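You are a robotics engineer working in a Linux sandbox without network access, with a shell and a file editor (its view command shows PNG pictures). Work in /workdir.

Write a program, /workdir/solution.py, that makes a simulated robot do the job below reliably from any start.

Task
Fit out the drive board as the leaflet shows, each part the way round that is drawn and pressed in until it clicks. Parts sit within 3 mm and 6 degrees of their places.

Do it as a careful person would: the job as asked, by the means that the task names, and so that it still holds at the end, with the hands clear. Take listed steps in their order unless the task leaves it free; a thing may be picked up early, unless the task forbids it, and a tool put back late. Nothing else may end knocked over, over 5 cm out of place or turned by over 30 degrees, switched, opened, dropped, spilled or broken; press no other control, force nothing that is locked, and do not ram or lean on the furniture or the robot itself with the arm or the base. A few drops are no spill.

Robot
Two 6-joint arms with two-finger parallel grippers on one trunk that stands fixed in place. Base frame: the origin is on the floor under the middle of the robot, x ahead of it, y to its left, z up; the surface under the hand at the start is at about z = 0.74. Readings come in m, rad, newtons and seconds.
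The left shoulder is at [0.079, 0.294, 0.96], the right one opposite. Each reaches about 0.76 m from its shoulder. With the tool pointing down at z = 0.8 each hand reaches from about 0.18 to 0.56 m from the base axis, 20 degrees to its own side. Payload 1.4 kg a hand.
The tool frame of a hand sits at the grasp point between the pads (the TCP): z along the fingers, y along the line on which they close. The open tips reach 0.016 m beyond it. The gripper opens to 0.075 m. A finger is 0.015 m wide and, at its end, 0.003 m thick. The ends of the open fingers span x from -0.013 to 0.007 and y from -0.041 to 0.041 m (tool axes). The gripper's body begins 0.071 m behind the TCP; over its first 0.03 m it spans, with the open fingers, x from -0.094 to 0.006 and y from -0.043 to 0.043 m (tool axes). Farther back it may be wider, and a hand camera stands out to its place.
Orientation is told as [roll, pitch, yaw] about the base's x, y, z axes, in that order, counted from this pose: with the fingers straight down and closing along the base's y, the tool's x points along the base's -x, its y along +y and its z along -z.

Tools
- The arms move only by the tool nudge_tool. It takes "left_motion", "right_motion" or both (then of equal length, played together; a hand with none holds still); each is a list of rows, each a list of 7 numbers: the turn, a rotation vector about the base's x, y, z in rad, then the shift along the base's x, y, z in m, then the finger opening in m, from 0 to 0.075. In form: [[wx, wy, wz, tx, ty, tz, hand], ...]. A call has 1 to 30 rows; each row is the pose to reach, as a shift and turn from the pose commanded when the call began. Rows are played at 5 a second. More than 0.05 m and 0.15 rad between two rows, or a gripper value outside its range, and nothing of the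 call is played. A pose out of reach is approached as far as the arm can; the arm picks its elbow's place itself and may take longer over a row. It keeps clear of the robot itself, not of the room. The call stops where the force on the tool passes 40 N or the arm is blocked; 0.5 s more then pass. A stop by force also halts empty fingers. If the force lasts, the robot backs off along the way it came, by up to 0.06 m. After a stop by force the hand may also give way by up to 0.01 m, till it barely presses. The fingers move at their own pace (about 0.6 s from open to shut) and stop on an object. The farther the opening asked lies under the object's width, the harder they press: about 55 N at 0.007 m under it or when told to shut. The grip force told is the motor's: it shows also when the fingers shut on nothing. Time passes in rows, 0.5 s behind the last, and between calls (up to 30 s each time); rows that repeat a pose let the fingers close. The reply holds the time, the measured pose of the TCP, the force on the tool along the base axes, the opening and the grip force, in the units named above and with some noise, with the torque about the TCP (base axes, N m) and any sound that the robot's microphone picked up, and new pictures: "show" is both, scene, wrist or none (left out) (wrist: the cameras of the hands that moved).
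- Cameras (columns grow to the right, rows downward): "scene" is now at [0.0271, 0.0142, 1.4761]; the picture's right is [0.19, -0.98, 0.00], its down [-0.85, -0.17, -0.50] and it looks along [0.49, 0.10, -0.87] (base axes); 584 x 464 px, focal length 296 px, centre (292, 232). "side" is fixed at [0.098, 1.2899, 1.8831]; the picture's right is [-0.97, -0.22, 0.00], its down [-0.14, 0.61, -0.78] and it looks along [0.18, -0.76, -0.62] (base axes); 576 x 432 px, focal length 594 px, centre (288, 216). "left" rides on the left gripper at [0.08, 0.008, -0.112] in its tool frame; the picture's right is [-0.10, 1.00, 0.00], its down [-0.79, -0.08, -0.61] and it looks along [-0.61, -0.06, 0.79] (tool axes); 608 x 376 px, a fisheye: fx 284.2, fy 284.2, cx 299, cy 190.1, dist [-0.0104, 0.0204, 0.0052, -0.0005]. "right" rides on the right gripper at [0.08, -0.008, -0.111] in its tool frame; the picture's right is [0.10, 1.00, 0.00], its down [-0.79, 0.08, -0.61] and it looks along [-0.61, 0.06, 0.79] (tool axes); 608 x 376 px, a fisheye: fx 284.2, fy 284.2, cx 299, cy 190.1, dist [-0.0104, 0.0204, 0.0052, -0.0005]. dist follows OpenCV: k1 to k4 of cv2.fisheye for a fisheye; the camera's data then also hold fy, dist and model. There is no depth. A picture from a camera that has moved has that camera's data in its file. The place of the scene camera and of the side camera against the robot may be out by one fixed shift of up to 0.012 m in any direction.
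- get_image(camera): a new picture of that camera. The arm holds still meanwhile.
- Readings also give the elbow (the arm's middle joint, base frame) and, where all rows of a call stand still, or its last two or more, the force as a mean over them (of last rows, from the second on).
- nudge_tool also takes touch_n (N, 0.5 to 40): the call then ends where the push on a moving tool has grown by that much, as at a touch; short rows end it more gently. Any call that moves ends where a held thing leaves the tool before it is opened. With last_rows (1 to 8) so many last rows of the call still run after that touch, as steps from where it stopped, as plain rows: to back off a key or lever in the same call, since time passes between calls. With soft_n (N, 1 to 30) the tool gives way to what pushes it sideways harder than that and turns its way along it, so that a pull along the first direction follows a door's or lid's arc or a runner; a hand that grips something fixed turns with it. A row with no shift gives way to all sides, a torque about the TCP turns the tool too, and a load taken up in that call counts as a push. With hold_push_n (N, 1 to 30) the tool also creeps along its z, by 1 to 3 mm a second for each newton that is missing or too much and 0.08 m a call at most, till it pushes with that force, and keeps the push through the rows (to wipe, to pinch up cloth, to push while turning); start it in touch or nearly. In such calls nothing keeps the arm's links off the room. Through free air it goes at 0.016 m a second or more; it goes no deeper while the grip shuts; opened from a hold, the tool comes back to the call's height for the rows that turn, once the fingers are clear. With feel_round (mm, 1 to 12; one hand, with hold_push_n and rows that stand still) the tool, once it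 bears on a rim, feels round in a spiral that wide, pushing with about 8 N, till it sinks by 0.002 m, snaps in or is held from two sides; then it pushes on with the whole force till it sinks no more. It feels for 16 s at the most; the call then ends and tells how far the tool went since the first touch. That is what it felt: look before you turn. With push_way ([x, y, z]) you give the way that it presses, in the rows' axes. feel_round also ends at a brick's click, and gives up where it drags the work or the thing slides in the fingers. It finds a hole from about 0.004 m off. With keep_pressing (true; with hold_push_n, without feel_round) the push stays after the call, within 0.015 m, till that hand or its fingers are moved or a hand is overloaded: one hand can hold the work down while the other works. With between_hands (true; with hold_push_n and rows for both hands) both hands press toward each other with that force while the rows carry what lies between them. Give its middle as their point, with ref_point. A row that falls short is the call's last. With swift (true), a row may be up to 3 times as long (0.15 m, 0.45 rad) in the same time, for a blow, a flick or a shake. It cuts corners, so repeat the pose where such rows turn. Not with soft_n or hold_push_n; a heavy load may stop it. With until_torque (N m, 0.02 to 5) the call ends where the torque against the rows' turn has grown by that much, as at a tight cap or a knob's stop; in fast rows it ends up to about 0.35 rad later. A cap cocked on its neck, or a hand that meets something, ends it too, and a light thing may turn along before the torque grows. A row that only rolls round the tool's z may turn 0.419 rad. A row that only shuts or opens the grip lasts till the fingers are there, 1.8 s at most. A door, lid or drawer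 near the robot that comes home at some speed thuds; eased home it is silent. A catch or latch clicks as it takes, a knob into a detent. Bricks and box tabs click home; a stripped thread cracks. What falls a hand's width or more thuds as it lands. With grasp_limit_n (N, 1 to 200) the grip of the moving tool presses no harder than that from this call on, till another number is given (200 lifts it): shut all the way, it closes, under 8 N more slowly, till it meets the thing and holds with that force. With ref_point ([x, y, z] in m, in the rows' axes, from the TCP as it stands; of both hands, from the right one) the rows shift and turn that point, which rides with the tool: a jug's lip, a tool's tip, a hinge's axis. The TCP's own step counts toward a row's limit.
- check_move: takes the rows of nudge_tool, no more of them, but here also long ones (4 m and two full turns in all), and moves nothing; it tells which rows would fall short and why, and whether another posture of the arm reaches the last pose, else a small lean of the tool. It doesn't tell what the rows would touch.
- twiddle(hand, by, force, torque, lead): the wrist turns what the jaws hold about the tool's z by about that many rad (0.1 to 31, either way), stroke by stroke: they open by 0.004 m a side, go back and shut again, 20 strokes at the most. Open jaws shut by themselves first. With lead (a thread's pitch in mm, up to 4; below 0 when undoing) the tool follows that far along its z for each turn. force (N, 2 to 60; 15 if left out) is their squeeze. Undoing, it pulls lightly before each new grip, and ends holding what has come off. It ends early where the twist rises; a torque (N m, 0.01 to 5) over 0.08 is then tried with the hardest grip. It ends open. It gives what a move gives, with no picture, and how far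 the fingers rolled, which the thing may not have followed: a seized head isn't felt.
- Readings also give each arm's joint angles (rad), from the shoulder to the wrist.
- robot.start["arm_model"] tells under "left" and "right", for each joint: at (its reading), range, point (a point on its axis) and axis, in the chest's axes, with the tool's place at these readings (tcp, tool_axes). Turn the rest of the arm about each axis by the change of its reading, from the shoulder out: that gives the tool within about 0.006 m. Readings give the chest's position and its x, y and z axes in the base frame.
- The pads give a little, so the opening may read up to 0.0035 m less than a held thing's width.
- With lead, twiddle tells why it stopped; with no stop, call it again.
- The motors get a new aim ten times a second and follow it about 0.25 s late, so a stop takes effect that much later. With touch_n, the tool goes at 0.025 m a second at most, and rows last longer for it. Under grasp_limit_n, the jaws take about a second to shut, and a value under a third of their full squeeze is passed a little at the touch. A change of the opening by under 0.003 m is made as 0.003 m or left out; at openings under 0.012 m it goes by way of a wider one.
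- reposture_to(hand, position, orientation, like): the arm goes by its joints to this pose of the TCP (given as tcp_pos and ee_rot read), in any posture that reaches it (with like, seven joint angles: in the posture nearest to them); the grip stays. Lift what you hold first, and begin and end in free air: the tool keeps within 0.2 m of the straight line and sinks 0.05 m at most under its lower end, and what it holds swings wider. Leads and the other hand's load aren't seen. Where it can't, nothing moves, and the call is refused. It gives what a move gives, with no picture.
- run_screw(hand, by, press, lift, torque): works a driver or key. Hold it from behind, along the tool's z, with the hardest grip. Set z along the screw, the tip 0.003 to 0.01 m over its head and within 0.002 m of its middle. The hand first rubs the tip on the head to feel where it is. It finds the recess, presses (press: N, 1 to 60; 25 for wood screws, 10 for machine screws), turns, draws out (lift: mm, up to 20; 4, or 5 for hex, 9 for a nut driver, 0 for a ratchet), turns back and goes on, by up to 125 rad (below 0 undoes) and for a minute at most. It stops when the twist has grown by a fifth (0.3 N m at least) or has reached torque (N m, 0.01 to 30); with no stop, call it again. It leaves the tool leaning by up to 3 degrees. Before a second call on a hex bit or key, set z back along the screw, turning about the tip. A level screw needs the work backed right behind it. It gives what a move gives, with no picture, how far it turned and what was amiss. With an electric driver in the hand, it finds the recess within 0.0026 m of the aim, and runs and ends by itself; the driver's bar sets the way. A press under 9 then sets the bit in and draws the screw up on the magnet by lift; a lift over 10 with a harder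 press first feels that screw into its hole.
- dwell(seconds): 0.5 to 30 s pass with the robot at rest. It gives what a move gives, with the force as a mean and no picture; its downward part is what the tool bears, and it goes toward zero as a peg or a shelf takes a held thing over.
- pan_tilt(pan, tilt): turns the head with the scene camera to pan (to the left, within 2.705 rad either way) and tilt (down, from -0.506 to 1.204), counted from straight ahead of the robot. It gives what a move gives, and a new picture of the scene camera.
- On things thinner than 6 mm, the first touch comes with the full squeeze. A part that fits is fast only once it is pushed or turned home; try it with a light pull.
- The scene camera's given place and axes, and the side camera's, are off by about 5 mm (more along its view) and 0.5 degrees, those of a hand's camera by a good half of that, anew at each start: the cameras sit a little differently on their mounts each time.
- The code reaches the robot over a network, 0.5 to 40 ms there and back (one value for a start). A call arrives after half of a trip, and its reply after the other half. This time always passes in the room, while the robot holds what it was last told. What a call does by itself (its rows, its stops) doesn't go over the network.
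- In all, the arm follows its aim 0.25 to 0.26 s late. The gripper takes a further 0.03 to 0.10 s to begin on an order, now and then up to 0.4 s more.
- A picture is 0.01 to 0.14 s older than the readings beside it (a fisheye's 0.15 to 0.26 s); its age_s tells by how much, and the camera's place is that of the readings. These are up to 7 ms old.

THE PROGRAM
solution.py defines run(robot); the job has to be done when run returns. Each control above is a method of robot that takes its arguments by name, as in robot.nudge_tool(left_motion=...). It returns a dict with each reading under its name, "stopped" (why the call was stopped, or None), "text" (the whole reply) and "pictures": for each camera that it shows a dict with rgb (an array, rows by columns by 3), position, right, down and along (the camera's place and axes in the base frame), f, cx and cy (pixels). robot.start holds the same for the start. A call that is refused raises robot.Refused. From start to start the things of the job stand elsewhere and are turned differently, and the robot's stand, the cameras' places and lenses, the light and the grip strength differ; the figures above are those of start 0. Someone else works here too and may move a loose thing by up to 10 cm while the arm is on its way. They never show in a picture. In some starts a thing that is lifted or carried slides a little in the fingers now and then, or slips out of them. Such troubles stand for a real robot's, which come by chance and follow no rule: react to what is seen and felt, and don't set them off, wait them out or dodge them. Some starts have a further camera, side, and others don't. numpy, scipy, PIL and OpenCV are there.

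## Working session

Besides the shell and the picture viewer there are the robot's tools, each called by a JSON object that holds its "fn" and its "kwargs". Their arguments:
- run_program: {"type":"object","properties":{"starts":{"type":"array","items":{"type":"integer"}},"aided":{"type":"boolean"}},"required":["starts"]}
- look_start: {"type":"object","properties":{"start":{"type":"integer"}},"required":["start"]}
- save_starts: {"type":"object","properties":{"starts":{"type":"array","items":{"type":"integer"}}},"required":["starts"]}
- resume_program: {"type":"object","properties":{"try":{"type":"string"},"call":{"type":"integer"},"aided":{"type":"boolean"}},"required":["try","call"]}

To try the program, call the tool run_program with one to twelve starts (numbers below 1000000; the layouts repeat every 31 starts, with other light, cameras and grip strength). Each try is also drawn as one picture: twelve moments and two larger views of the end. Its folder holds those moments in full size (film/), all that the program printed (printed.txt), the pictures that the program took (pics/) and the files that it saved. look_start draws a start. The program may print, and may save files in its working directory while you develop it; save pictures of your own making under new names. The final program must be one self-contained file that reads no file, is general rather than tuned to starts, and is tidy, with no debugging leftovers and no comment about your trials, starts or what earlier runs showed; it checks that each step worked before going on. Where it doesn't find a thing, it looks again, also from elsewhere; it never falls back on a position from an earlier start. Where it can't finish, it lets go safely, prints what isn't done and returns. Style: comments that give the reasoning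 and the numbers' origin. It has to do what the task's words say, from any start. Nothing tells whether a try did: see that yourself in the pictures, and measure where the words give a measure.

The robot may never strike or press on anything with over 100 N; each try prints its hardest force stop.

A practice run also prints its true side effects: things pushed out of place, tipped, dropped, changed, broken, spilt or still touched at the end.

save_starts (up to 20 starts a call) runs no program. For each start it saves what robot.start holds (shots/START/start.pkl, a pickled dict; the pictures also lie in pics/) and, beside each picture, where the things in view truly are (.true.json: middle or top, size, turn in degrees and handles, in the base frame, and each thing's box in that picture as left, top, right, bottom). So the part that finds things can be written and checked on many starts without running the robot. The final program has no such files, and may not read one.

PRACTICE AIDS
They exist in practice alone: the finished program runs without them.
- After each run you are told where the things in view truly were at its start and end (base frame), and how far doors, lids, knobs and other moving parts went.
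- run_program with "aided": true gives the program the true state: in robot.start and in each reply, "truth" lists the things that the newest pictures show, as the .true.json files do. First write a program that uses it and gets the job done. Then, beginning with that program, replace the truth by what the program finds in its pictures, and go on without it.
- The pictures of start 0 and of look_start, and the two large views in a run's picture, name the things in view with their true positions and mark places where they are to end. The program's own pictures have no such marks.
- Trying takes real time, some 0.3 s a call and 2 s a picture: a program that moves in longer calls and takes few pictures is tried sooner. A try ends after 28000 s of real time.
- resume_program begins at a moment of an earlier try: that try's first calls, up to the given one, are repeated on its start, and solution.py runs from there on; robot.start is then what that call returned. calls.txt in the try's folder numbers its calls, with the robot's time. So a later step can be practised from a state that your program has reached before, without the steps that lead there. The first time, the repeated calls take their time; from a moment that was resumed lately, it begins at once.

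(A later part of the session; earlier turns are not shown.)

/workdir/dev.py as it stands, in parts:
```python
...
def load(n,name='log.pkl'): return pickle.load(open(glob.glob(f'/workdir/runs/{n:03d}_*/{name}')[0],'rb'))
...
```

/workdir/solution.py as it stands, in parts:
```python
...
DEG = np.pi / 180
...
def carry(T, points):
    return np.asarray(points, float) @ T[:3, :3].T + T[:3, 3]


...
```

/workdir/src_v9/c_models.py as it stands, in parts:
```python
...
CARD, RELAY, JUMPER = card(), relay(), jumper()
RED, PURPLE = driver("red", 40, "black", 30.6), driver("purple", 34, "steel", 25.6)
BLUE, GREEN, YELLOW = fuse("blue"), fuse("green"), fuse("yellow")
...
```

```bash
cd /workdir; sed -n 1,330p src/f_plan.py
```

```text
# ---------------------------------------------------------------- room for the hand


def surface_points(solids, spacing):
    """Points about that far apart (mm) on the edges and faces of convex solids."""
    points = []
    for s in solids:
        for a, b, c in s.points[ConvexHull(s.points).simplices]:
            n = int(max(np.linalg.norm(b - a), np.linalg.norm(c - a)) / (0.3 * spacing * MM)) + 1
            u, v = np.array([(i, j) for i in range(n + 1) for j in range(n + 1 - i)]).T[..., None] / n
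            points.append(a + u * (b - a) + v * (c - a))
    points = np.vstack([s.points for s in solids] + points)
    corners = sum(len(s.points) for s in solids)
    spread = np.unique(np.round(points / (spacing * MM)), axis=0, return_index=True)[1]
    return points[np.union1d(np.arange(corners), spread)]


# The hand's outline as the other hand's camera shows it from the side, and as the robot's description gives it.
TIP_RINGS = [(16, 3, 7, -7), (4.5, 5, 7, -13), (-14, 8.5, 7, -33.5)]
ROOT_RINGS = [(-14, 8.5, 7, -33.5), (-32.5, 16, 7, -53.5), (-39.5, 19, 7, -63.5)]
CARRIAGE_RINGS = [(-40, 19, 7, -64), (-46, 23, 7, -94), (-62, 24, 7, -94)]
FINGERS = {side: Shape([s for rings in (TIP_RINGS, ROOT_RINGS, CARRIAGE_RINGS) for s in finger_solids(side, rings)], 100)
           for side in (1, -1)}
PALM = Shape([box((-94, 7), 86, (-101, -62), "finger"), box((-72, -16), 56, (-190, -101), "finger"),
              box((-16, 70), 10, (-130, -118), "finger"), box((67, 95), 40, (-126, -98), "finger")], 100)
TIP, ROOT = surface_points(FINGERS[1].solids[:2], 6), surface_points(FINGERS[1].solids[2:], 16)
BODY = surface_points(PALM.solids, 18)


def whole_hand(T, opening):
    return [(FINGERS[side], T @ pose(p=EY * side * opening / 2)) for side in (1, -1)] + [(PALM, T)]


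@functools.lru_cache(64)
def hand_points(opening):
    """Points on the finger tips, and on the rest of the hand, in the tool's frame."""
    def pair(points):
        points = points + EY * opening / 2
        return np.vstack([points, points * [1, -1, 1]])
    return pair(TIP), np.vstack([pair(ROOT), BODY])


class Relief:
    """The height of everything on the bench, on a 1 mm grid. What is above it can be reached from straight above."""

    CORNER, SIZE = np.array([-0.1, -0.9]), (1200, 1800)

    def __init__(self, scene, ground=BENCH):
        self.heights, self.grown = np.full(self.SIZE, BENCH, np.float32), {}
        solids = [carry(T, s.points) for shape, T in scene for s in shape.solids]
        for points in sorted(solids, key=lambda p: p[:, 2].max()):
            outline = cv2.convexHull(np.int32(np.round((points[:, 1::-1] - self.CORNER[::-1]) / MM)))
            cv2.fillConvexPoly(self.heights, outline, float(points[:, 2].max()))
        np.maximum(self.heights, ground, out=self.heights)

    def room(self, points, margin, bench=True):
        """How high the lowest of the points (last but one axis) is over anything within the margin (mm) beside it."""
        cell = max(margin // 6, 1)
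        if margin not in self.grown:
            coarse = cv2.dilate(self.heights, np.ones((cell, cell)), anchor=(0, 0))[::cell, ::cell]
            disc = cv2.getStructuringElement(cv2.MORPH_ELLIPSE, (2 * (margin // cell) + 1,) * 2)
            self.grown[margin] = cv2.dilate(coarse, disc)
        i, j = (np.clip(((points[..., k] - self.CORNER[k]) / MM + 0.5).astype(int), 0, self.SIZE[k] - 1) for k in (0, 1))
        below = self.grown[margin][i // cell, j // cell]
        return (points[..., 2] - (below if bench else below * (below > BENCH + MM))).min(-1, initial=1)

    def free_spots(self, region, count):
        """Places on the bare bench within a region (rows of its corners) that are farthest from anything else."""
        inside = np.zeros(self.SIZE, np.uint8)
        cv2.fillConvexPoly(inside, np.int32((region[:, 1::-1] - self.CORNER[::-1]) / MM), 1)
        room = cv2.distanceTransform(np.uint8(self.heights < BENCH + MM), cv2.DIST_L2, 5) * inside
        spots = []
        while len(spots) < count and room.max() > 30:
            i, j = np.unravel_index(room.argmax(), room.shape)
            spots.append(np.r_[self.CORNER + np.array([i, j]) * MM, BENCH])
            cv2.circle(room, (int(j), int(i)), 70, 0, -1)
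        return spots


def arm_points(side, q):
    """Middles of balls, 50 mm in radius, that cover the arm from its upper half to the wrist's motors."""
    frames = link_frames(side, q)
    return np.vstack([carry(frames[1], np.outer((0.5, 0.75, 1), LINKS[2])), carry(frames[2], (0.05, 0, 0.05)),
                      carry(frames[2], np.outer((0.4, 0.6, 0.8, 1), LINKS[3])), carry(frames[4], [(0, 0, 0), (0.04, 0, 0)])])


# ---------------------------------------------------------------- ways to hold a part


def box_clearance(solid, places, points):
    """For each place, how far some points about it stay from a box."""
    low, high = solid.points.min(0), solid.points.max(0)
    apart = np.abs(np.float32(places - (low + high) / 2).T[..., None] + np.float32(points).T[:, None])
    return (apart - np.float32(high - low)[:, None, None] / 2).max(0).min(1)


def finger_section(z):
    """A finger's thickness and the x of its back (mm) at a height z (mm) of the tool's frame."""
    rings = np.array(TIP_RINGS + ROOT_RINGS[1:] + CARRIAGE_RINGS)[::-1]
    return np.interp(z, rings[:, 0], rings[:, 1]), np.interp(z, rings[:, 0], rings[:, 3])


def hand_clearance(points, opening):
    """Roughly how far (m) the nearest of some points (last but one axis, in the tool's frame) is from the hand."""
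    x, y, z = np.moveaxis(points / MM, -1, 0)
    thick, back = finger_section(z)
    out = np.abs(y) - opening / 2 / MM
    finger = np.maximum.reduce([x - 7, 0.75 * (back - x), -out, out - thick, z - 16])
    body = np.maximum.reduce([x - 7, -94 - x, np.abs(y) - 43, z + 62])
    camera = np.maximum.reduce([x - 95, -x, np.abs(y) - 25, z + 98])
    return np.minimum.reduce([finger, body, camera]).min(-1) * MM


class Holds:
    """The ways to hold one kind of part: tool poses in the part's frame, with the width and a cost for each.

    The jaws close on two faces of a block, and the tool may lean any way about that axis. For each lean the pads are
    laid as far over the faces as the bench, in each resting pose, the socket, or room for a second hand allow.
    """

    def __init__(self, kind):
        depth = max(seat.depth for seat in SEATS if seat.kind is kind)
        floors = np.array([T[2] for T, _ in kind.rests])
        # The card's slot may be at the very edge of the reach, where each degree of lean counts.
        found, leans = [], np.arange(-180, 180, 3 if kind is CARD else 6) * DEG
        for (block, axis, plugging), sign, lean in itertools.product(kind.grips, (1, -1), leans):
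            low, high = block.points.min(0), block.points.max(0)
            closing, face = np.eye(3)[axis], np.delete(np.eye(3), axis, 0)
            way = np.array([np.sin(lean), -np.cos(lean)]) @ face
            R = np.c_[np.cross(sign * closing, way), sign * closing, way]
            middle, width, size = (low + high) / 2, (high - low)[axis], face @ (high - low)

            def grid(reach, step):
                spans = [np.arange(-(r // step), r // step + 0.5) * step for r in reach]
                return middle + np.stack(np.meshgrid(*spans), -1).reshape(-1, 2) @ face

            places, samples = grid(size / 2 + 8 * MM, 1.5 * MM) - 9 * MM * way, grid(size / 2 - 0.3 * MM, 2.3 * MM)
            x, _, z = np.moveaxis(np.float32(samples @ R / MM) - np.float32(places @ R / MM)[:, None], -1, 0)
            covered = (z < 16) & (z > -6) & (x < 7) & (x > np.minimum(-7 - 0.52 * (16 - z), 1.1 * z - 18))
            area = covered.sum(1) * 2.3 ** 2
            places, covered, area = places[area > 30], covered[area > 30], area[area > 30]
            pads = covered @ samples / covered.sum(1)[:, None]
            # A push goes straight through pads that lie over the block's middle; beside it, it would turn the part.
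            cost = 60 / np.minimum(area, 200) + 0.04 * np.abs((pads - middle) @ face[0]) / MM + (plugging is None)
            tips, rest = (points @ R.T for points in hand_points(width + 2 * MM))
            for solid in kind.shape.solids:
                if np.abs(solid.points[:, axis] - middle[axis]).max() > width / 2 + 0.1 * MM:
                    cost += np.array([np.inf, 0.5, 0])[np.digitize(box_clearance(solid, places, tips), (1.5 * MM, 4 * MM))]
            room = np.minimum((tips @ floors[:, :3].T).min(0), (rest @ floors[:, :3].T).min(0) - 3 * MM)
            room = places @ floors[:, :3].T + floors[:, 3] + room
            lowest = places[:, 2] + tips[:, 2].min()
            wishes = [[column] for column in room.T]
            if plugging is not None:
                wishes += [[column, lowest - depth - MM] for column in room.T] + [[lowest - depth - MM]]
                wishes += [[column, low[2] + 9 * MM - pads[:, 2]] for column in room.T] + [[lowest - high[2] + 15 * MM]]
            chosen = set()
            for wish, need in itertools.product(wishes, (1.5 * MM, 4.5 * MM)):
                fitting = np.where(np.min(wish, 0) > need, cost, np.inf)
                if len(fitting) and fitting.min() < np.inf:
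                    chosen.add(fitting.argmin())
            # A leaning hand bends under the push and sees the socket at a flat angle.
            seating = np.inf if plugging is None or way[2] > -0.57 else plugging + 8 * (1 + way[2])
            found += [(pose(R, places[k]), width, cost[k], seating, room[k] > MM) for k in chosen]
        self.T, self.width, self.cost, self.seating, self.clears_bench = (np.array(column) for column in zip(*found))
        self.takers = np.flatnonzero((self.seating < 1.7) & (self.cost < 0.8))

    def passing_costs(self, giver, width, need=2 * MM):
        """The cost of taking the part with each of the takers' holds, while another hand holds it like this.

        The robot doesn't let its hands come together if they point much the same way.
        """
        relative = inverse(giver) @ self.T[self.takers]
        clearance = np.where(relative[:, 2, 2] < np.cos(75 * DEG), np.inf, -1)
        for taken in np.unique(self.width[self.takers]):
            which = np.flatnonzero(self.width[self.takers] == taken)
            for own, other in ((width, taken + PASSING_PLAY), (width, taken), (width + PASSING_PLAY, taken)):
                for points in hand_points(other)[:1 + (other > taken)]:
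                    which = which[clearance[which] > need]
                    clearance[which] = np.minimum(clearance[which], hand_clearance(carry_all(relative[which], points), own))
        return np.where(clearance > need, PASSING + 2 * np.exp(-np.abs(clearance) / (2.5 * MM)), np.inf)

    def passing(self):
        costs = np.full((len(self.T), len(self.takers)), np.inf)
        for k in np.flatnonzero(self.clears_bench.any(1) & (self.seating > 1.7) & (self.cost < 1)):
            costs[k] = self.passing_costs(self.T[k], self.width[k])
        return costs


@functools.cache
def holds_of(kind):
    """All fuses have one shape."""
    return holds_of(BLUE) if kind in (GREEN, YELLOW) else Holds(kind)


# ---------------------------------------------------------------- choosing arm, hold and regrasps

HOVER = 0.04  # the hand comes straight down, and goes straight up, over this height
STANDOFF = pose(p=-0.07 * EZ)  # from here a hand comes up to the other one, and to here it draws back
PASSING_PLAY = 0.011  # by this much the jaws stand open while a part goes from hand to hand
# The cost of setting a part down once, and of passing it to the other hand, against 1 for a tight or stretched grasp.
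REGRASP, PASSING = 2.5, 1.8


def pose_costs(arm, relief, tools, widths):
    """The cost of each tool pose: 0 at ease, more near a joint's stop or other things, infinite where it can't be."""
    ease = np.minimum(arm.ease(tools), arm.ease(pose(p=0.6 * HOVER * EZ) @ tools))
    cost = np.where(ease > 0.02, 1.5 * np.exp(-np.maximum(ease, 0) / 0.1), np.inf)
    widths = np.broadcast_to(widths, len(tools))
    for width in np.unique(widths):
        for play, tip_margin, margin, height, price in ((7, 2, 6, 3.5 * MM, np.inf), (14, 4, 14, 8 * MM, 0.7)):
            which = np.flatnonzero((widths == width) & (cost < np.inf))
            tips, rest = (carry_all(tools[which], points) for points in hand_points(width + play * MM))
            cost[which[(relief.room(tips, tip_margin) < MM) | (relief.room(rest, margin) < height)]] += price
    return cost


class Pick:
    """A way to take a part: the hold's number, the tool's pose in the part's frame and the width that the jaws span."""

    def __init__(self, cost, arm, number, hold, span):
        self.cost, self.arm, self.number, self.hold, self.span = cost, arm, number, hold, span


class Plan:
    """The cheapest ways to bring a part to its seat: straight, through the other hand, or by way of the bench.

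    A part that lies on its side is taken from above and passed to the other hand, which takes it by its head.
    Costs are tables by arm and hold.
    """

    def __init__(self, arms, seat, board, relief, spots, dislike):
        self.arms, self.seat, self.kind, self.relief, self.holds = arms, seat, seat.kind, relief, holds_of(seat.kind)
        self.goals = [board @ seat.T, board @ seat.T @ HALF_TURN][:1 + seat.kind.either_way]
        self.spots, self.dislike, self.cost = spots, dislike, self.holds.cost + dislike
        seating = [self.seat_costs(arm, self.holds.T, self.holds.width).min(0) for arm in arms]
        self.seated = np.array(seating) + self.holds.seating + self.cost

    def seat_costs(self, arm, holds, widths):
        """The cost of each hold (columns) at each goal (rows).

        The finger tips have to stay above the socket's rim, and the arm needs reach to spare in case the part slips.
        """
        on_rim = carry_all(holds, TIP * [1, 0, 1])[..., 2].min(1) < self.seat.depth + MM
        costs = [pose_costs(arm, self.relief, goal @ holds, widths) + np.maximum(-4 * arm.ease(goal @ holds, 0.6), 0)
                 for goal in self.goals]
        return np.where(on_rim, np.inf, costs)

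    def passed(self):
        return (self.holds.passing + self.seated[::-1, None, self.holds.takers]).min(2, initial=np.inf) + self.cost

    def staging(self):
        """Resting poses on free spots, the cost of going on from each, and that of going there with each hold."""
        stages, costs = [np.zeros((0, 4, 4))], [np.zeros((0, *self.cost.shape))]
        for number, (rest, tip) in enumerate(self.kind.rests):
            usable = np.flatnonzero(self.holds.clears_bench[:, number])
            if tip < 20 * DEG or not len(usable) or not self.spots:
                continue
            rest = shifted(rest, -carry(rest, self.kind.middle) * [1, 1, 0])
            lying = np.array([pose(turn(EZ * a), spot) @ rest for spot in self.spots for a in np.arange(0, 360, 30) * DEG])
            tools = (lying[:, None] @ self.holds.T[usable]).reshape(-1, 4, 4)
            widths = np.tile(self.holds.width[usable], len(lying))
            cost = np.full((len(lying), *self.cost.shape), np.inf)
            for k, arm in enumerate(self.arms):
                cost[:, k, usable] = pose_costs(arm, self.relief, tools, widths).reshape(len(lying), -1) + 0.1 / tip
            stages.append(lying)
            costs.append(cost)
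        costs, staged = np.concatenate(costs), np.inf
        for _ in range(3):
            onward = (costs + np.minimum(np.minimum(self.seated, self.passed), staged)).min((1, 2), initial=30) + REGRASP
            staged = (costs + onward[:, None, None]).min(0, initial=np.inf) + self.cost
        return np.concatenate(stages), onward, staged

    def pick(self, T, aside):
        """The best way to take the part at pose T; with aside, only to put it down again."""
        holds = self.holds
        here = np.array([pose_costs(arm, self.relief, T @ holds.T, holds.width) for arm in self.arms])
        total = here + (np.inf if aside else self.seated)
        if here.min() < np.inf and not aside and total.min() > PASSING + 1:
            total = np.minimum(total, here + self.passed)
        if here.min() < np.inf and total.min() > REGRASP + self.seated.min() + 1.5:
            total = np.minimum(total, here + self.staging[2])
        k, number = np.unravel_index(total.argmin(), total.shape)
        best = Pick(total.min(), self.arms[k], number, holds.T[number], holds.width[number])
        if best.cost > REGRASP + self.seated.min() + 5 and self.kind is not CARD:
            return min([best] + [self.askew(T, a * DEG) for a in (12, -12, 24, -24, 36, -36)], key=lambda pick: pick.cost)
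        return best

    def askew(self, T, angle):
        """Where the hand can't get square to a part, it takes it askew, which is good enough to move it on the bench."""
        tools = turned(T, EZ * angle, carry(T, self.kind.middle)) @ self.holds.T
        points = carry(T, surface_points(self.kind.shape.solids, 5))
        lowest = carry_all(tools, TIP * [1, 0, 1])[..., 2].min(1)
        across = np.abs(np.einsum("hpa,ha->hp", points - tools[:, None, :3, 3], tools[:, :3, 1]))
        spans = np.ceil(np.where(points[:, 2] > lowest[:, None] - MM, across, 0).max(1) / (1.5 * MM)) * 3 * MM
        total = np.array([pose_costs(arm, self.relief, tools, spans) for arm in self.arms]) + self.staging[2]
        total[:, (spans > WIDEST - 0.01) | (np.abs(tools[:, 2, 1]) > 0.2)] = np.inf
        k, number = np.unravel_index(total.argmin(), total.shape)
        return Pick(total.min() + 1.5 + 4 * abs(angle), self.arms[k], number, inverse(T) @ tools[number], spans[number])

    def seat_pose(self, arm):
        """The cost of plugging in the part as the arm truly holds it, and the part's pose when it is home."""
        costs = self.seat_costs(arm, arm.hold[None], arm.width)[:, 0] + self.holds.seating[arm.meant]
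        return costs.min() + self.dislike[self.arms.index(arm), arm.meant], self.goals[costs.argmin()]

    def takers(self, arm):
        """Holds with which the other hand could take the part and plug it in, each with its cost, the best first."""
        costs = self.holds.passing_costs(arm.hold, arm.width) + self.seated[self.arms.index(arm.other), self.holds.takers]
        return [(costs[k], self.holds.takers[k]) for k in np.argsort(costs)[:8] if costs[k] < np.inf]

    def stage_pose(self, arm):
        """The cost of going on by way of the bench, and where to set the part down."""
        stages, onward, _ = self.staging
        # If the part sits so that the fingers would touch down first, it is let go from a little higher.
        for drop in (0, 0.003, 0.007):
            costs = pose_costs(arm, self.relief, pose(p=EZ * (drop + MM)) @ stages @ arm.hold, arm.width) + onward
            if costs.min(initial=np.inf) < 30:
                return costs.min() + drop / 0.005, shifted(stages[costs.argmin()], EZ * drop)
        # With no resting pose for this hold, it is let go just over the bench from an upright hand and topples.
        points = np.vstack([carry(inverse(arm.hold), self.kind.shape.corners), *hand_points(arm.width)])
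        axes = attitudes(range(-90, 91, 30), (0,))
        tools = poses(axes[:, None], np.reshape(self.spots, (-1, 3)) + EZ * (points[:, 2].max() + 2.5 * MM))
        costs = pose_costs(arm, self.relief, tools, arm.width) + 3 * REGRASP
        return (costs.min(), tools[costs.argmin()] @ inverse(arm.hold)) if len(costs) else (np.inf, None)


def meeting_pose(giver, hold, relief):
    """Where to hold a part so that the other hand can take it with that hold: low, at ease, the arms well apart."""
```

```bash
cd /workdir; ls runs/029_start227/pics | grep png | sed -n 95,135p | tr '\n' ' '; python3 -c "
from PIL import Image, ImageDraw
import glob,os
fs=sorted(glob.glob('runs/029_start227/pics/*_right.png'))
fs=[f for f in fs if 280<=int(os.path.basename(f)[:3])<=485]
print(len(fs))
o=Image.new('RGB',(160*9,160*((len(fs)+8)//9)))
for i,f in enumerate(fs):
    m=Image.open(f).crop((220,50,380,210)); ImageDraw.Draw(m).text((2,2),os.path.basename(f)[:3],fill='yellow'); o.paste(m,((i%9)*160,(i//9)*160))
o.save('v/f227b.png')"
```

```text
337_right.png 343_right.png 348_right.png 350_right.png 352_right.png 354_right.png 357_right.png 362_right.png 367_right.png 369_right.png 371_right.png 373_right.png 376_right.png 382_right.png 387_right.png 389_right.png 391_right.png 394_right.png 397_right.png 402_right.png 406_right.png 408_right.png 410_right.png 412_right.png 414_right.png 420_right.png 425_right.png 427_right.png 429_right.png 431_right.png 433_right.png 438_right.png 444_right.png 446_right.png 448_right.png 450_right.png 452_right.png 457_right.png 462_right.png 464_right.png 467_right.png 61
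```

View /workdir/v/f227b.png

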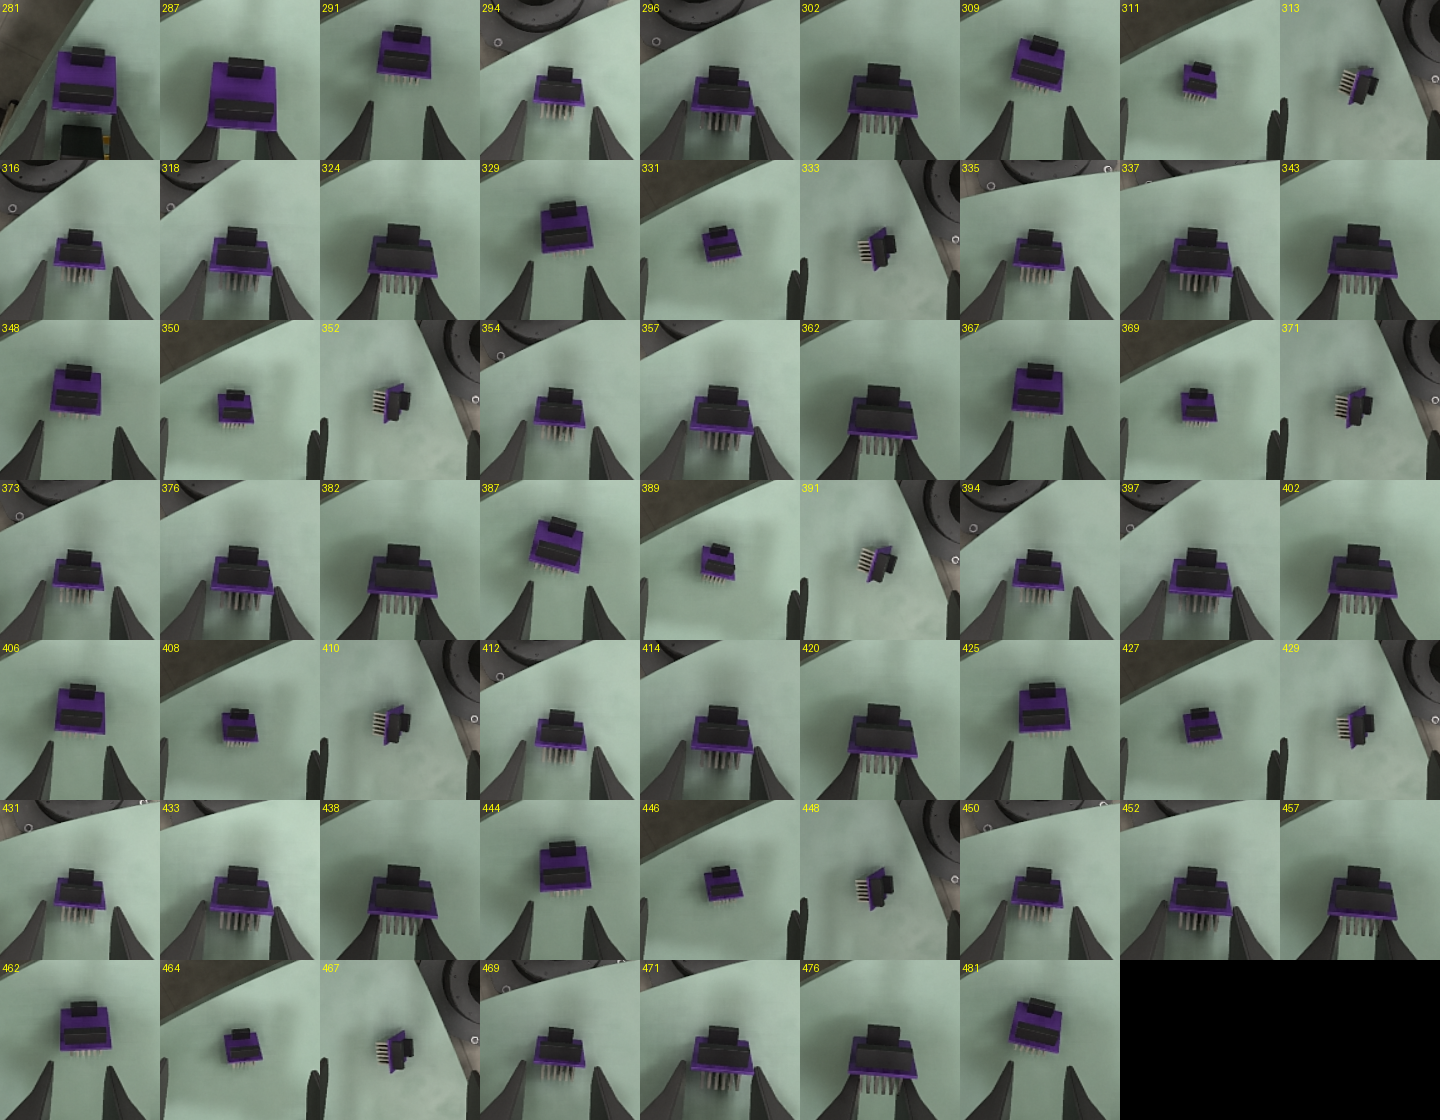

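```bash
cd /workdir; ls -l --time-style=full-iso runs/029_start*/film.png | awk '{print $7,$9}'; grep -n "rests" src/*.py | cut -c1-170; sed -n '/^class Kind/,/^SEATS/p' src/c_models.py | head -120; python3 -c "
import numpy as np
from solution import *
np.set_printoptions(precision=3,suppress=True)
for k in (RED,PURPLE,BLUE,RELAY,JUMPER,CARD):
    print(k.name)
    for n,(T,tip) in enumerate(k.rests): print('  ',n,T[2,:3],round(carry(T,k.middle)[2],4),round(tip/DEG))
"; cat sub.py; cat fk.sh; sed -n 1,40p t97.py
```

```text
00:00:00.000000000 runs/029_start219/film.png
00:00:00.000000000 runs/029_start220/film.png
00:00:00.000000000 runs/029_start221/film.png
00:00:00.000000000 runs/029_start222/film.png
00:00:00.000000000 runs/029_start223/film.png
00:00:00.000000000 runs/029_start224/film.png
00:00:00.000000000 runs/029_start225/film.png
00:00:00.000000000 runs/029_start226/film.png
00:00:00.000000000 runs/029_start227/film.png
00:00:00.000000000 runs/029_start228/film.png
00:00:00.000000000 runs/029_start229/film.png
00:00:00.000000000 runs/029_start230/film.png
src/c_models.py:34:    hull, rests = ConvexHull(shape.corners), []
src/c_models.py:42:            rests.append((pose(R, EZ * height - R @ weight_centre), tip))
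src/c_models.py:43:    return rests
src/c_models.py:60:        self.rests = resting_poses(self.shape, self.weight_centre) if grips else [(np.eye(4), 1.0)]
src/c_models.py:62:        self.distinct_rests = [(T, tip) for T, tip in self.rests if not either_way or T[2, :2].sum() > -0.1]
src/f_plan.py:123:        floors = np.array([T[2] for T, _ in kind.rests])
src/f_plan.py:257:        for number, (rest, tip) in enumerate(self.kind.rests):
src/g_bench.py:48:    rest = max(kind.rests, key=lambda pair: pair[0][2, :3] @ T[2, :3])[0]
src/g_bench.py:231:            for rest, _ in kind.distinct_rests:
class Kind:
    """A kind of thing: its shape, the colour that gives it away, and how it may be held.

    A grip is a block of the part, the axis (0: x, 1: y, 2: z) along which the jaws close on it, and its cost for
    plugging in: best are jaws that close across the slot, for they centre the part where it matters. A grip
    without that cost is over the pins, and only good for moving the part on the bench.
    """

    def __init__(self, name, colour, solids, weight_centre=(0, 0, 0), grips=(), either_way=False):
        self.name, self.colour, self.shape = name, colour, Shape(solids, 1.0 if grips else 2.0)
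        self.grips, self.either_way = grips, either_way
        self.middle = (self.shape.corners.min(0) + self.shape.corners.max(0)) / 2
        self.radius = np.linalg.norm(self.shape.corners - self.middle, axis=1).max()
        self.weight_centre = np.array(weight_centre) * MM
        self.rests = resting_poses(self.shape, self.weight_centre) if grips else [(np.eye(4), 1.0)]
        # A part that is the same either way round looks alike on opposite sides.
        self.distinct_rests = [(T, tip) for T, tip in self.rests if not either_way or T[2, :2].sum() > -0.1]


def driver(colour, length, sink_material, height):
    sink, plate = box(20, 20, (10.6, height), sink_material), box(length, 30, (9, 10.6), colour)
    pins = length / 2 - 6
    solids = [sink, plate, box(about(length / 2 - 3.5, 4.3), 22.4, (10.6, 10.65), "white"),
              box(about(pins, 4.9), 24, (0, 9), "black"), box(about(-pins, 4.9), 16, (0, 9), "black")]
    return Kind(colour + " driver", colour, solids, (0, 0, height / 2), [(sink, 0, 0.2), (sink, 1, 0)])


def fuse(colour):
    solids = [box(29, 8.8, (12, 30.3), colour), box(30, 10, (30.3, 34), colour)]
    solids += [box(about(x, 7.5), 1, (0, 12), "blade") for x in (-8.15, 8.15)]
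    body = box(30, 10, (12, 34), colour)
    grips = [(body, 0, 2), (body, 1, 0), (box(22, 10, (0, 34), colour), 2, None)]
    return Kind(colour + " fuse", colour, solids, (0, 0, 22), grips, True)


def relay():
    body = box(28, 28, (11, 36), "grey")
    solids = [box(27.2, 27.2, (11.3, 35.8), "grey"), box(22.2, 6.2, (35.8, 35.85), "steel")]  # its edges are rounded
    solids += [box(about(x, 6.1), about(y, 0.8), (0, 11), "gold") for x in (-8.2, 8.2) for y in (-8.6, 8.6)]
    grips = [(body, 0, 0.8), (body, 1, 0), (box(22, 18, (0, 36), "grey"), 2, None)]
    return Kind("relay", "grey", solids, (0, 0, 22), grips, True)


def jumper():
    body = box(22, 14, (9.4, 26.2), "orange")
    solids = [body, box(16.2, 8, (0, 9.4), "orange"), box(14, 3, (26.2, 34), "wire", edges=False)]
    return Kind("loop jumper", "orange", solids, (0, 0, 16), [(body, 0, 0.8), (body, 1, 0)], True)


def card():
    cover = box((-8, -0.8), 44, (24, 54), "steel")
    solids = [cover, box(1.6, 80, (8, 56), "navy"), box((0.8, 3.8), 44, (24, 54), "black"),
              box(1.6, about(-6, 57), (0, 8), "gold")]
    grips = [(cover, 1, 0), (box((-8, 3.8), 44, (24, 54), "steel"), 0, 0)]
    return Kind("processor card", "navy", solids, (-2, 0, 35), grips)


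CARD, RELAY, JUMPER = card(), relay(), jumper()
RED, PURPLE = driver("red", 40, "black", 30.6), driver("purple", 34, "steel", 25.6)
BLUE, GREEN, YELLOW = fuse("blue"), fuse("green"), fuse("yellow")

STAND = Kind("card stand", "pink", [box(44, 84, (0, 5), "pink"), box(12, about(-6.4, 66), (5, 16), "pink")])
IN_STAND = pose(p=EZ * 8 * MM)
HOLDER = Kind("fuse holder", "pink", [box(184, 48, (0, 5), "pink"), box(about(69, 16), 26, (5, 15), "pink")]
              + [box(about(x, 16), 36, (5, 20), "pink") for x in (-69, -23, 23)])
TRAY = Kind("scrap tray", "red", [box(144, 94, (0, 3), "red", edges=False)]
            + [box(150, about(y, 3), (0, 28), "red") for y in (-48.5, 48.5)]
            + [box(about(x, 3), 94, (0, 28), "red") for x in (-73.5, 73.5)], either_way=True)


class Seat:
    """A place on the board: the kind that goes there, its pose when home, and how deep the socket is."""

    def __init__(self, name, kind, x, y, z, mouth):
        self.name, self.kind, self.T, self.depth = name, kind, pose(p=np.array([x, y, z]) * MM), (mouth - z) * MM


# The leaflet's steps 2 to 7. Within a step, the places farthest from the side that the hand comes from are first.
STEPS = [
    [Seat("CPU", CARD, 74.1, 0, 1.5, 9.5)],
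    [Seat(f"axis {3 - k}", RED, 18, 20 + 40 * k, 0, 5.3) for k in range(3)],
    [Seat(f"axis {4 + k}", PURPLE, 18, -20 - 40 * k, 0, 5.3) for k in range(3)],
    [Seat("fuse", kind, -55, y, 1.7, 13.7) for kind, y in ((BLUE, 48), (GREEN, 76), (YELLOW, 104))],
    [Seat("brake", RELAY, -55, -2, 1.65, 12.65), Seat("power", RELAY, -55, -50, 1.65, 12.65)],
    [Seat("stop loop", JUMPER, -55, -100, 0.3, 9.7)],
]
SEATS = [seat for step in STEPS for seat in step]
red driver
   0 [ 0.894  0.    -0.447] 0.0158 30
   1 [ 0.     0.97  -0.243] 0.0134 31
   2 [0. 0. 1.] 0.0153 34
   3 [-0.  0. -1.] 0.0153 33
   4 [-0.    -0.97  -0.243] 0.0134 31
   5 [-0.894  0.    -0.447] 0.0158 30
purple driver
   0 [0.93  0.    0.367] 0.0172 9
   1 [ 0.906  0.    -0.423] 0.0145 27
   2 [ 0.     0.949 -0.316] 0.0135 27
   3 [0. 0. 1.] 0.0128 39
   4 [-0.  0. -1.] 0.0128 38
   5 [-0.    -0.949 -0.316] 0.0135 27
   6 [-0.906  0.    -0.423] 0.0145 27
   7 [-0.93   0.     0.367] 0.0172 9
blue fuse
   0 [1.    0.    0.027] 0.0146 18
   1 [0.    0.999 0.033] 0.0046 61
   2 [-0.  0. -1.] 0.017 23
   3 [-0.    -0.999  0.033] 0.0046 61
   4 [-1.     0.     0.027] 0.0146 18
relay
   0 [1. 0. 0.] 0.0136 38
   1 [0. 1. 0.] 0.0136 38
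   2 [0. 0. 1.] 0.0179 22
   3 [-0.  0. -1.] 0.0179 13
   4 [-0. -1.  0.] 0.0136 38
   5 [-1.  0.  0.] 0.0136 38
loop jumper
   0 [1. 0. 0.] 0.011 31
   1 [0. 1. 0.] 0.007 43
   2 [0. 0. 1.] 0.017 14
   3 [-0. -1.  0.] 0.007 43
   4 [-1.  0.  0.] 0.011 31
processor card
   0 [1. 0. 0.] 0.0059 61
   1 [-1.  0.  0.] 0.0059 62
def sub(f,a,b,n=1):
    s=open('/workdir/src/'+f).read(); assert s.count(a)>=1,(f,a); assert n!=1 or s.count(a)==1,(f,a,s.count(a)); open('/workdir/src/'+f,'w').write(s.replace(a,b))
#!/bin/sh
# fk.sh "layout opts" "layout opts"
cd /workdir; cat src/*.py rec.py dbg.py | sed 's/^VERB=\[0\]/VERB=[1]/' > /tmp/fakesol.py
i=0; for a in "$@"; do i=$((i+1)); echo "$a"; done | xargs -P2 -I{} sh -c 'timeout 1500 python3 -u fake.py {} > "/tmp/f_$(echo {} | tr -d " =.").txt" 2>&1'
for a in "$@"; do echo "== $a"; grep -E "FAKE|Trying|Giving|Not done|Error|slide|seek|no click|watcher False|aside|stage|File" "/tmp/f_$(echo $a | tr -d " =.").txt" | cut -c1-150 | head -${N:-22}; done
from dev import *
import re
good=[];bad=[]
for f in sorted([os.path.dirname(x) for x in glob.glob('runs/02[2-7]_start*/log.pkl')]):
    h=open(f+'/log.pkl','rb')
    while True:
        e=pickle.load(h)
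        if e[0]=='pan_tilt': break
    b=Bench(); v=View(e[2]['pictures']['scene']); good.append(round(float(b.find_board(v)),2))
    if len(good)%6==0:
        # paint the board out with the mat's colour
        p=dict(e[2]['pictures']['scene']); im=np.array(p['rgb']).copy(); uv=v.project(carry(b.board,BOARD.corners*[1.15,1.15,1]))
        c=PALETTE[MAT_FACE]*v.raw.mean((0,1))/v.rgb.mean((0,1))
        cv2.fillConvexPoly(im,cv2.convexHull(np.int32(uv)),tuple(map(float,c))); p['rgb']=im
        bad.append(round(float(Bench().find_board(View(p))),2))
print(sorted(good)); print(bad)
```

```bash
cd /workdir; cat fake.py | cut -c1-200; sed -n 1,120p src/e_arm.py | grep -n "def \|class " ; cat dbg.py | cut -c1-170 | head -60; python3 - <<'E'
import json
for n in (296,302,309,318,324,329,337,343,348):
    d=json.load(open(f'runs/029_start227/pics/{n}_right.json')); print(n,{k:d[k] for k in ('position','along','right')})
E
```

```text
"""A crude kinematic stand-in for the robot, to shake out program errors."""
from dev import *
from t5 import TRUE
class Refused(Exception): pass
def inside(shape,T,pts,tol):
    p=carry(inverse(T),pts); out=np.zeros(len(p),bool)
    for s in shape.solids: out|=(p@s.planes[:,:3].T+s.planes[:,3]).max(1)<-tol
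    return out
class FakeRobot:
    Refused=Refused
    def __init__(s,layout,seed=0,move=0,slip=0,drop=0):
        s.rng=np.random.default_rng(seed); s.start=start(layout); s.B=pose(p=(*TRUE[layout],.768)); s.time=0; s.move,s.slip,s.drop=move,slip,drop
        s.err={h:Errors(SIDES[h]) for h in SIDES}
        for e in s.err.values(): e.values=e.values+e.SPREAD*s.rng.normal(size=len(e.SPREAD))*.6
        s.read={h:tool(s.start,h) for h in SIDES}; s.cmd=dict(s.read); s.w={h:.075 for h in SIDES}; s.held={h:None for h in SIDES}
        s.mount={h:inverse(s.read[h])@View(s.start['pictures'][h]).told for h in SIDES}
        s.things=[]; fuses=[BLUE,GREEN,YELLOW]
        for t in truth(layout):
            n=t['name'].split()[-1]; c=np.array(t['centre'] if 'centre' in t else t['top'])
            k={'card':CARD,'relay':RELAY,'jumper':JUMPER,'tray':TRAY,'holder':HOLDER,'stand':STAND}.get(n) or (n=='fuse' and fuses.pop()) or (n=='driver' and (RED if t['size'][1]>.037 else PURPLE))
            if not k: continue
            rest=pose(p=EZ*.008) if k is CARD else max(k.rests,key=lambda r:r[0][2,2])[0] if k in(RED,PURPLE,TRAY,HOLDER,STAND) else max(k.rests,key=lambda r:abs(r[0][2,1]))[0]
            yaw=t['yaw']+90 if rest[2,2]>.9 else t['yaw']+180-np.arctan2(rest[1,2],rest[0,2])/DEG
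            s.things.append(Thing(k,pose(turn(EZ*yaw*DEG),(*c[:2],BENCH))@shifted(rest,-carry(rest,k.middle)*[1,1,0]))); s.things[-1].tilt=t['tilt']
        for k,n in WANTED.items():
            if sum(t.kind is k for t in s.things)<n: print('fake lacks',k.name)
        s.leaf=Shape([Solid([(x+190,y,z) for y in ys for x,z in((0,-28),(3,-28),(130,197),(133,197))],'white') for ys in((-170,180),(-680,-335))])
    def T(s,h): return s.err[h].true(s.read[h])
    def render(s,p,T):
        v=View(p,T); H,W=v.raw.shape[:2]; uv=np.stack(np.meshgrid(np.arange(W),np.arange(H)),-1).reshape(-1,2)
        sc=[(NEXT_TABLE,s.B),(BOARD,s.B),(s.leaf,s.B),(Shape([box((-300,900),2000,(-40,-28.5),'mat',False)]),s.B)]+[(t.kind.shape,t.T) for t in s.things]+[x for h in SIDES for x in seen_hand(s.T(h),s.
        hits=cast(sc,T[:3,3],v.rays(uv)); im=np.where(hits[3][:,None]>=0,USUAL_PALETTE.painted(hits[3],hits[4])[:,0],90)*v.shows(uv,-1)[:,None]
        im=cv2.GaussianBlur(im.reshape(H,W,3),(0,0),.7)*[.9,.85,.8]+s.rng.normal(0,1.5,(H,W,3))
        return np.uint8(im.clip(0,255))
    def reply(s,show=(),**k):
        d=dict(time_s=s.time,stopped=None,text='',pictures={}); d.update(k)
        for h in SIDES:
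            d[h+'_tcp_pos']=s.read[h][:3,3].tolist(); d[h+'_ee_rot']=Rotation.from_matrix(s.read[h][:3,:3]@DOWN).as_euler('xyz').tolist(); d[h+'_width']=s.w[h]; d[h+'_wrist_force']=[0,0,0]; d[h+'_grip
        for h in show:
            C=s.read[h]@s.mount[h]; p=dict(s.start['pictures'][h],position=C[:3,3],right=C[:3,0],down=C[:3,1],along=C[:3,2])
            p['rgb']=s.render(p,s.T(h)@s.mount[h]); d['pictures'][h]=p
        return d
    def pan_tilt(s,pan,tilt):
        p=dict(s.start['pictures']['scene']); C=pose(turn(EZ*pan)@turn(EY*tilt)@np.array([[0,0,1],[-1,0,0],[0,-1,0.]]),(.03,0,1.476))
        p.update(position=C[:3,3],right=C[:3,0],down=C[:3,1],along=C[:3,2]); p['rgb']=s.render(p,shifted(C,[.004,-.005,.003])); d=s.reply(); d['pictures']['scene']=p; return d
    def settle(s,t,rest=None):
        rest=max(t.kind.rests,key=lambda r:r[0][2,:3]@t.T[2,:3])[0] if rest is None else rest
        R=turn(np.cross(t.T[:3,:3]@rest[2,:3],EZ))@t.T[:3,:3]; yaw=R@rest[:3,:3].T; m=t.middle
        z=BENCH+BOARD_HEIGHT*(np.abs(m[:2]-s.B[:2,3])<(.092,.125)).all()
        t.T=pose(turn(EZ*np.arctan2(yaw[1,0],yaw[0,0])),(*m[:2],z))@shifted(rest,-carry(rest,t.kind.middle)*[1,1,0])
    def jaws(s,h,w):
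        o='left' if h=='right' else 'right'
        if s.held[h]:
            t=s.held[h][0]
            if w>s.w[h]+.001:
                s.held[h]=None; s.w[h]=w
                if not t.seat and not s.held[o]:
                    if carry(t.T,t.kind.shape.corners)[:,2].min()>BENCH+.004: print('FAKE: let go from',carry(t.T,t.kind.shape.corners)[:,2].min())
                    s.settle(t)
            return
        if w<s.w[h]:
            T=s.T(h); g=np.array([(x,0,z) for x in(-.006,0,.006) for z in(0,.005,.01,.015)])
            for t in s.things:
                if np.linalg.norm(t.middle-T[:3,3])>.08: continue
                e=[]
                for sg in(1,-1):
                    e.append(min(cast([(t.kind.shape,t.T)],carry(T,p+EY*sg*s.w[h]/2),-sg*T[None,:3,1])[0][0] for p in g))
                if sum(e)<s.w[h]:
                    if not t.seat and not(s.held[o] and s.held[o][0] is t): t.T=shifted(t.T,T[:3,1]*(e[0]-e[1])/2)
                    s.w[h]=s.w[h]-sum(e)-.001; s.held[h]=[t,inverse(T)@t.T]; return
        s.w[h]=w
    def nudge_tool(s,left_motion=None,right_motion=None,show=None,**k):
        h='left' if left_motion else 'right'; rows=np.array(left_motion or right_motion); c0=s.cmd[h]; last=c0; heard=None; stopped=None
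        if not 1<=len(rows)<=30 or rows[:,6].min()<0 or rows[:,6].max()>.075: raise Refused('rows')
        for r in rows:
            T=twisted(c0,r[:6]); d,a=gap(last,T); last=T
            if d>.05 or a>.15: raise Refused(f'step {d} {a}')
        for r in rows:
            T=twisted(c0,r[:6]); s.time+=.2; q=joints_for(SIDES[h],T)
            if np.minimum(q-LOWEST-[0,0,.02,0,0,0],HIGHEST-q).min()<0: print('FAKE: out of reach',q); break
            before=s.T(h); s.cmd[h]=s.read[h]=T; s.jaws(h,r[6]); H=s.held[h]; moved=gap(before,s.T(h))[0]
            if H:
                t=H[0]
                if t.seat: s.read[h]=s.err[h].reading_for(t.T@inverse(H[1])); continue
                if moved>.02 and s.rng.random()<s.slip: H[1]=pose(turn(EY*s.rng.normal()*.1),(s.rng.normal()*.002,0,.003))@H[1]; print('FAKE: slip')
                t.T=s.T(h)@H[1]
                if moved>.02 and s.rng.random()<s.drop:
                    s.held[h]=None; s.w[h]=0; s.settle(t,t.kind.rests[s.rng.integers(len(t.kind.rests))][0]); stopped='held thing left the tool'; print('FAKE: drop',t.middle); break
                for seat in SEATS:
                    G=s.B@seat.T; off=t.T[:3,3]-G[:3,3]
                    if seat.kind is t.kind and np.abs(off[:2]).max()<.012 and off[2]<seat.depth and len(H)==2:
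                        G=min((G@pose(turn(EZ*a)) for a in(0,np.pi)[:1+t.kind.either_way]),key=lambda G:gap(G,t.T)[1])
                        ok=np.abs(off[:2]).max()<.0018 and gap(G,t.T)[1]<.07
                        if not ok: print('FAKE: missed',off*1000,gap(G,t.T)[1]/DEG)
                        H.append((seat,ok,G if ok else shifted(t.T,-EZ*off[2])))
                if len(H)==3:
                    seat,ok,G=H[2]; z=t.T[2,3]-G[2,3]
                    if z>seat.depth+.0005: H.pop()
                    else:
                        if ok and z<-.007: t.seat=seat; heard='snap'
                        t.T=shifted(G,EZ*(0 if t.seat else max(z,.005) if ok else seat.depth)); s.read[h]=s.err[h].reading_for(t.T@inverse(H[1]))
            tips,rest=hand_points(round(s.w[h],4)); P=carry(s.T(h),np.vstack([tips,rest]))
            if P[:,2].min()<BENCH-.001: print('FAKE: bench hit',P[:,2].min())
            if inside(BOARD,s.B,P,.001).any() or inside(s.leaf,s.B,P,0).any(): print('FAKE: board/leaflet hit',s.time)
            for t in s.things:
                if (not H or t is not H[0]) and np.linalg.norm(t.middle-s.T(h)[:3,3])<.2 and inside(t.kind.shape,t.T,P,.001).any():
                    way=(s.T(h)-before)[:3,3]
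                    if s.w[h]<.003 and not t.seat and (way[2]<-.5*moved or getattr(s,'drag',None) is t):
                        s.drag=t; t.T=twisted(t.T,np.r_[0,0,s.rng.normal()*.02,way*[1,1,0]*.9])
                    elif s.w[h]<.003 and not t.seat and abs(way[2])<.5*moved:
                        for _ in range(60):
                            if inside(t.kind.shape,t.T,P,0).any(): t.T=twisted(t.T,np.r_[0,0,s.rng.normal()*.02,unit(way*[1,1,0])*.001])
                    else: print('FAKE: hit',t.kind.name,round(s.time,1))
                if not H and not t.seat and t.kind.grips and t.kind is not CARD and .08<np.linalg.norm(t.middle-s.T(h)[:3,3])<.12 and not any(x and x[0] is t for x in s.held.values()) and s.rng.random
                    R=Relief([(BOARD,s.B),(s.leaf,s.B)]+[(u.kind.shape,u.T) for u in s.things if u is not t])
                    for _ in range(20):
                        N=twisted(t.T,np.r_[0,0,s.rng.uniform(-1,1),s.rng.uniform(-.07,.07,2),0]); m=carry(N,t.kind.middle)
                        if R.room(m[None],40)>0 and m[0]>s.B[0,3]-.23: t.T=N; print('FAKE: moved',t.kind.name); break
        s.time+=.5
        if stopped: s.cmd[h]=s.read[h]
        return s.reply([h] if show=='wrist' else (),heard=heard,stopped=stopped)
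if __name__=='__main__':
    G={}; exec(compile(open('/tmp/fakesol.py').read(),'solution.py','exec'),G)
    kw=dict(a.split('=') for a in sys.argv[2:]); rb=FakeRobot(int(sys.argv[1]),**{k:eval(v) for k,v in kw.items()}); os.chdir('/tmp'); t0=time.time()
    G['run'](rb); print('FAKE seated',sum(t.seat is not None for t in rb.things),'time',rb.time,time.time()-t0)
24:def shoulder(side):
28:def aimed(heading, lean):
33:def attitudes(headings, leans, rolls=(0,)):
38:def outward(side, point):
44:def link_frames(side, q):
51:def joints_for(side, T):
67:def slack(q, bend=0.3):
72:class Errors:
85:    def __init__(self, side):
89:    def posture(self, reading):
98:    def predict(self, q, factors):
107:    def true(self, reading):
110:    def doubt(self, reading):
114:    def joints_for(self, tools):
118:    def reading_for(self, T):
import traceback
U=np.array([DEG]*3+[MM]*3)
np.set_printoptions(precision=1,suppress=True,linewidth=220)
VERB=[0]
def say(level,*a):
    if level<=VERB[0]: print(*a)
    note('say',' '.join(map(str,a)),level)
def desc(t): return f"lean {np.arccos(np.clip(-t[2,2],-1,1))/DEG:.0f} az {np.arctan2(t[1,2],t[0,2])/DEG:.0f} close {np.round(t[:3,1],1)} at {np.round(t[:3,3]*1000)}"
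def wrap(cls,name):
    def deco(f):
        old=getattr(cls,name); setattr(cls,name,lambda *a,**k:f(old,*a,**k))
    return deco
def now(s): return f"t{s.arms[0].reply['time_s']:.0f}"
def logview(s,arm,view,tag=''):
    note('look',tag,arm.name,view.T,arm.mount,view.rgb.mean((0,1))/view.raw.mean((0,1)),arm.load and (arm.load.kind.name,arm.load_pose),s.bench.board,[(t.kind.name,t.T) f
@wrap(Arm,'picture')
def _(old,arm):
    v=old(arm); v.at=len(LOG)-1; v.arm=arm
    while LOG[v.at][0]=='note': v.at-=1
    return v
@wrap(Job,'survey')
def _(old,s,arm):
    r=old(s,arm)
    if arm.name=='right':
        for v in s.bench.views: logview(s,v.arm,v,'survey')
    return r
@wrap(Bench,'search')
def _(old,b,kind,hints):
    r=old(b,kind,hints); n=b.lacks(kind); say(2,'  search',kind.name,n,[round(float(a),2) for a,*_ in r],[np.round(carry(T,kind.middle)*1000) for a,T,_ in r[:n]]); return
@wrap(Job,'look')
def _(old,s,arm,**k):
    T0=arm.T; view=old(s,arm,**k); logview(s,arm,view)
    say(3,f"  {now(s)} look {arm.name[0]} cam {twist_between(T0,arm.T)/U if view.placed else None}"); return view
@wrap(Job,'find_load')
def _(old,s,arm,refine=False):
    watched=True; H0=arm.hold; r=old(s,arm,refine); note('held',arm.name,watched,arm.load.kind.name,arm.T,H0,arm.hold,r)
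    say(2 if arm.hold is not H0 else 3,f"  {now(s)} held{'2' if watched else '1'} {twist_between(arm.T@inverse(H0),arm.load_pose)/U} {r:.2f} w{arm.opening*1000:.1f}"); re
@wrap(Job,'refit')
def _(old,s,arm,thing):
    T=thing.T; sc=old(s,arm,thing); say(2,f'  {now(s)} refit {twist_between(T,thing.T)/U} {sc:.2f} local {arm.local/U}'); note('part',thing.kind.name,thing.T); return sc
@wrap(Job,'grasp')
def _(old,s,arm,thing,T,number,span):
    try: old(s,arm,thing,T,number,span)
    finally: say(1,f"{now(s)} grasp {arm.name} {desc(arm.T)} w {span*1000:.1f}/{arm.opening*1000:.1f}")
@wrap(Job,'take')
def _(old,s,thing,pick,aside): say(1,f"{now(s)} take {thing.kind.name} {pick.arm.name} cost {pick.cost:.1f} {'aside' if aside else ''} at {np.round(thing.middle*1000)}");
@wrap(Job,'set_down')
def _(old,s,arm,T): say(1,f"{now(s)} stage {desc(T@arm.hold)}"); old(s,arm,T)
@wrap(Job,'hand_over')
def _(old,s,arm,*a): say(1,f"{now(s)} pass"); old(s,arm,*a)
@wrap(Job,'slide')
def _(old,s,thing,k): say(0,f"{now(s)} slide {thing.kind.name} at {np.round(thing.middle[:2]*1000)} {k.pusher.arm.name} {'' if k.pusher.is_bare else 'card '}F{k.force} c{
@wrap(Job,'seek')
def _(old,s,kinds): say(0,f"{now(s)} seek {[k.name for k in kinds]}"); old(s,kinds)
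@wrap(Job,'post_watcher')
def _(old,s,arm,T):
    r=old(s,arm,T); say(1 if r else 0,f"  watcher {r} eye {np.round(((arm.other.T@arm.other.mount)-T)[:3,3]*1000)} {desc(arm.other.T)}"); return r
@wrap(Job,'plug')
def _(old,s,arm,seat,goal):
    s.goal=goal; say(1,f"{now(s)} plug {seat.name} {arm.name} {desc(goal@arm.hold)}"); old(s,arm,seat,goal)
296 {'position': [0.2654, -0.0995, 0.906], 'along': [0.1958, -0.0639, -0.9786], 'right': [0.4369, 0.899, 0.0287]}
302 {'position': [0.2244, -0.0768, 0.9036], 'along': [0.5402, -0.2494, -0.8037], 'right': [0.4035, 0.9149, -0.0127]}
309 {'position': [0.2232, -0.076, 0.9197], 'along': [0.5463, -0.2521, -0.7987], 'right': [0.4027, 0.9153, -0.0135]}
318 {'position': [0.2726, -0.1026, 0.9064], 'along': [0.1853, -0.1028, -0.9773], 'right': [0.5866, 0.8094, 0.0261]}
324 {'position': [0.2231, -0.077, 0.9022], 'along': [0.5416, -0.2511, -0.8022], 'right': [0.4029, 0.9151, -0.0146]}
329 {'position': [0.2216, -0.0776, 0.9193], 'along': [0.5492, -0.2466, -0.7985], 'right': [0.3984, 0.9171, -0.0092]}
337 {'position': [0.2766, -0.1071, 0.9081], 'along': [0.2067, -0.0098, -0.9784], 'right': [0.1963, 0.98, 0.0316]}
343 {'position': [0.2236, -0.0778, 0.9025], 'along': [0.5412, -0.2488, -0.8032], 'right': [0.4023, 0.9155, -0.0125]}
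348 {'position': [0.2231, -0.0758, 0.921], 'along': [0.5461, -0.2539, -0.7983], 'right': [0.4011, 0.9159, -0.0168]}
```

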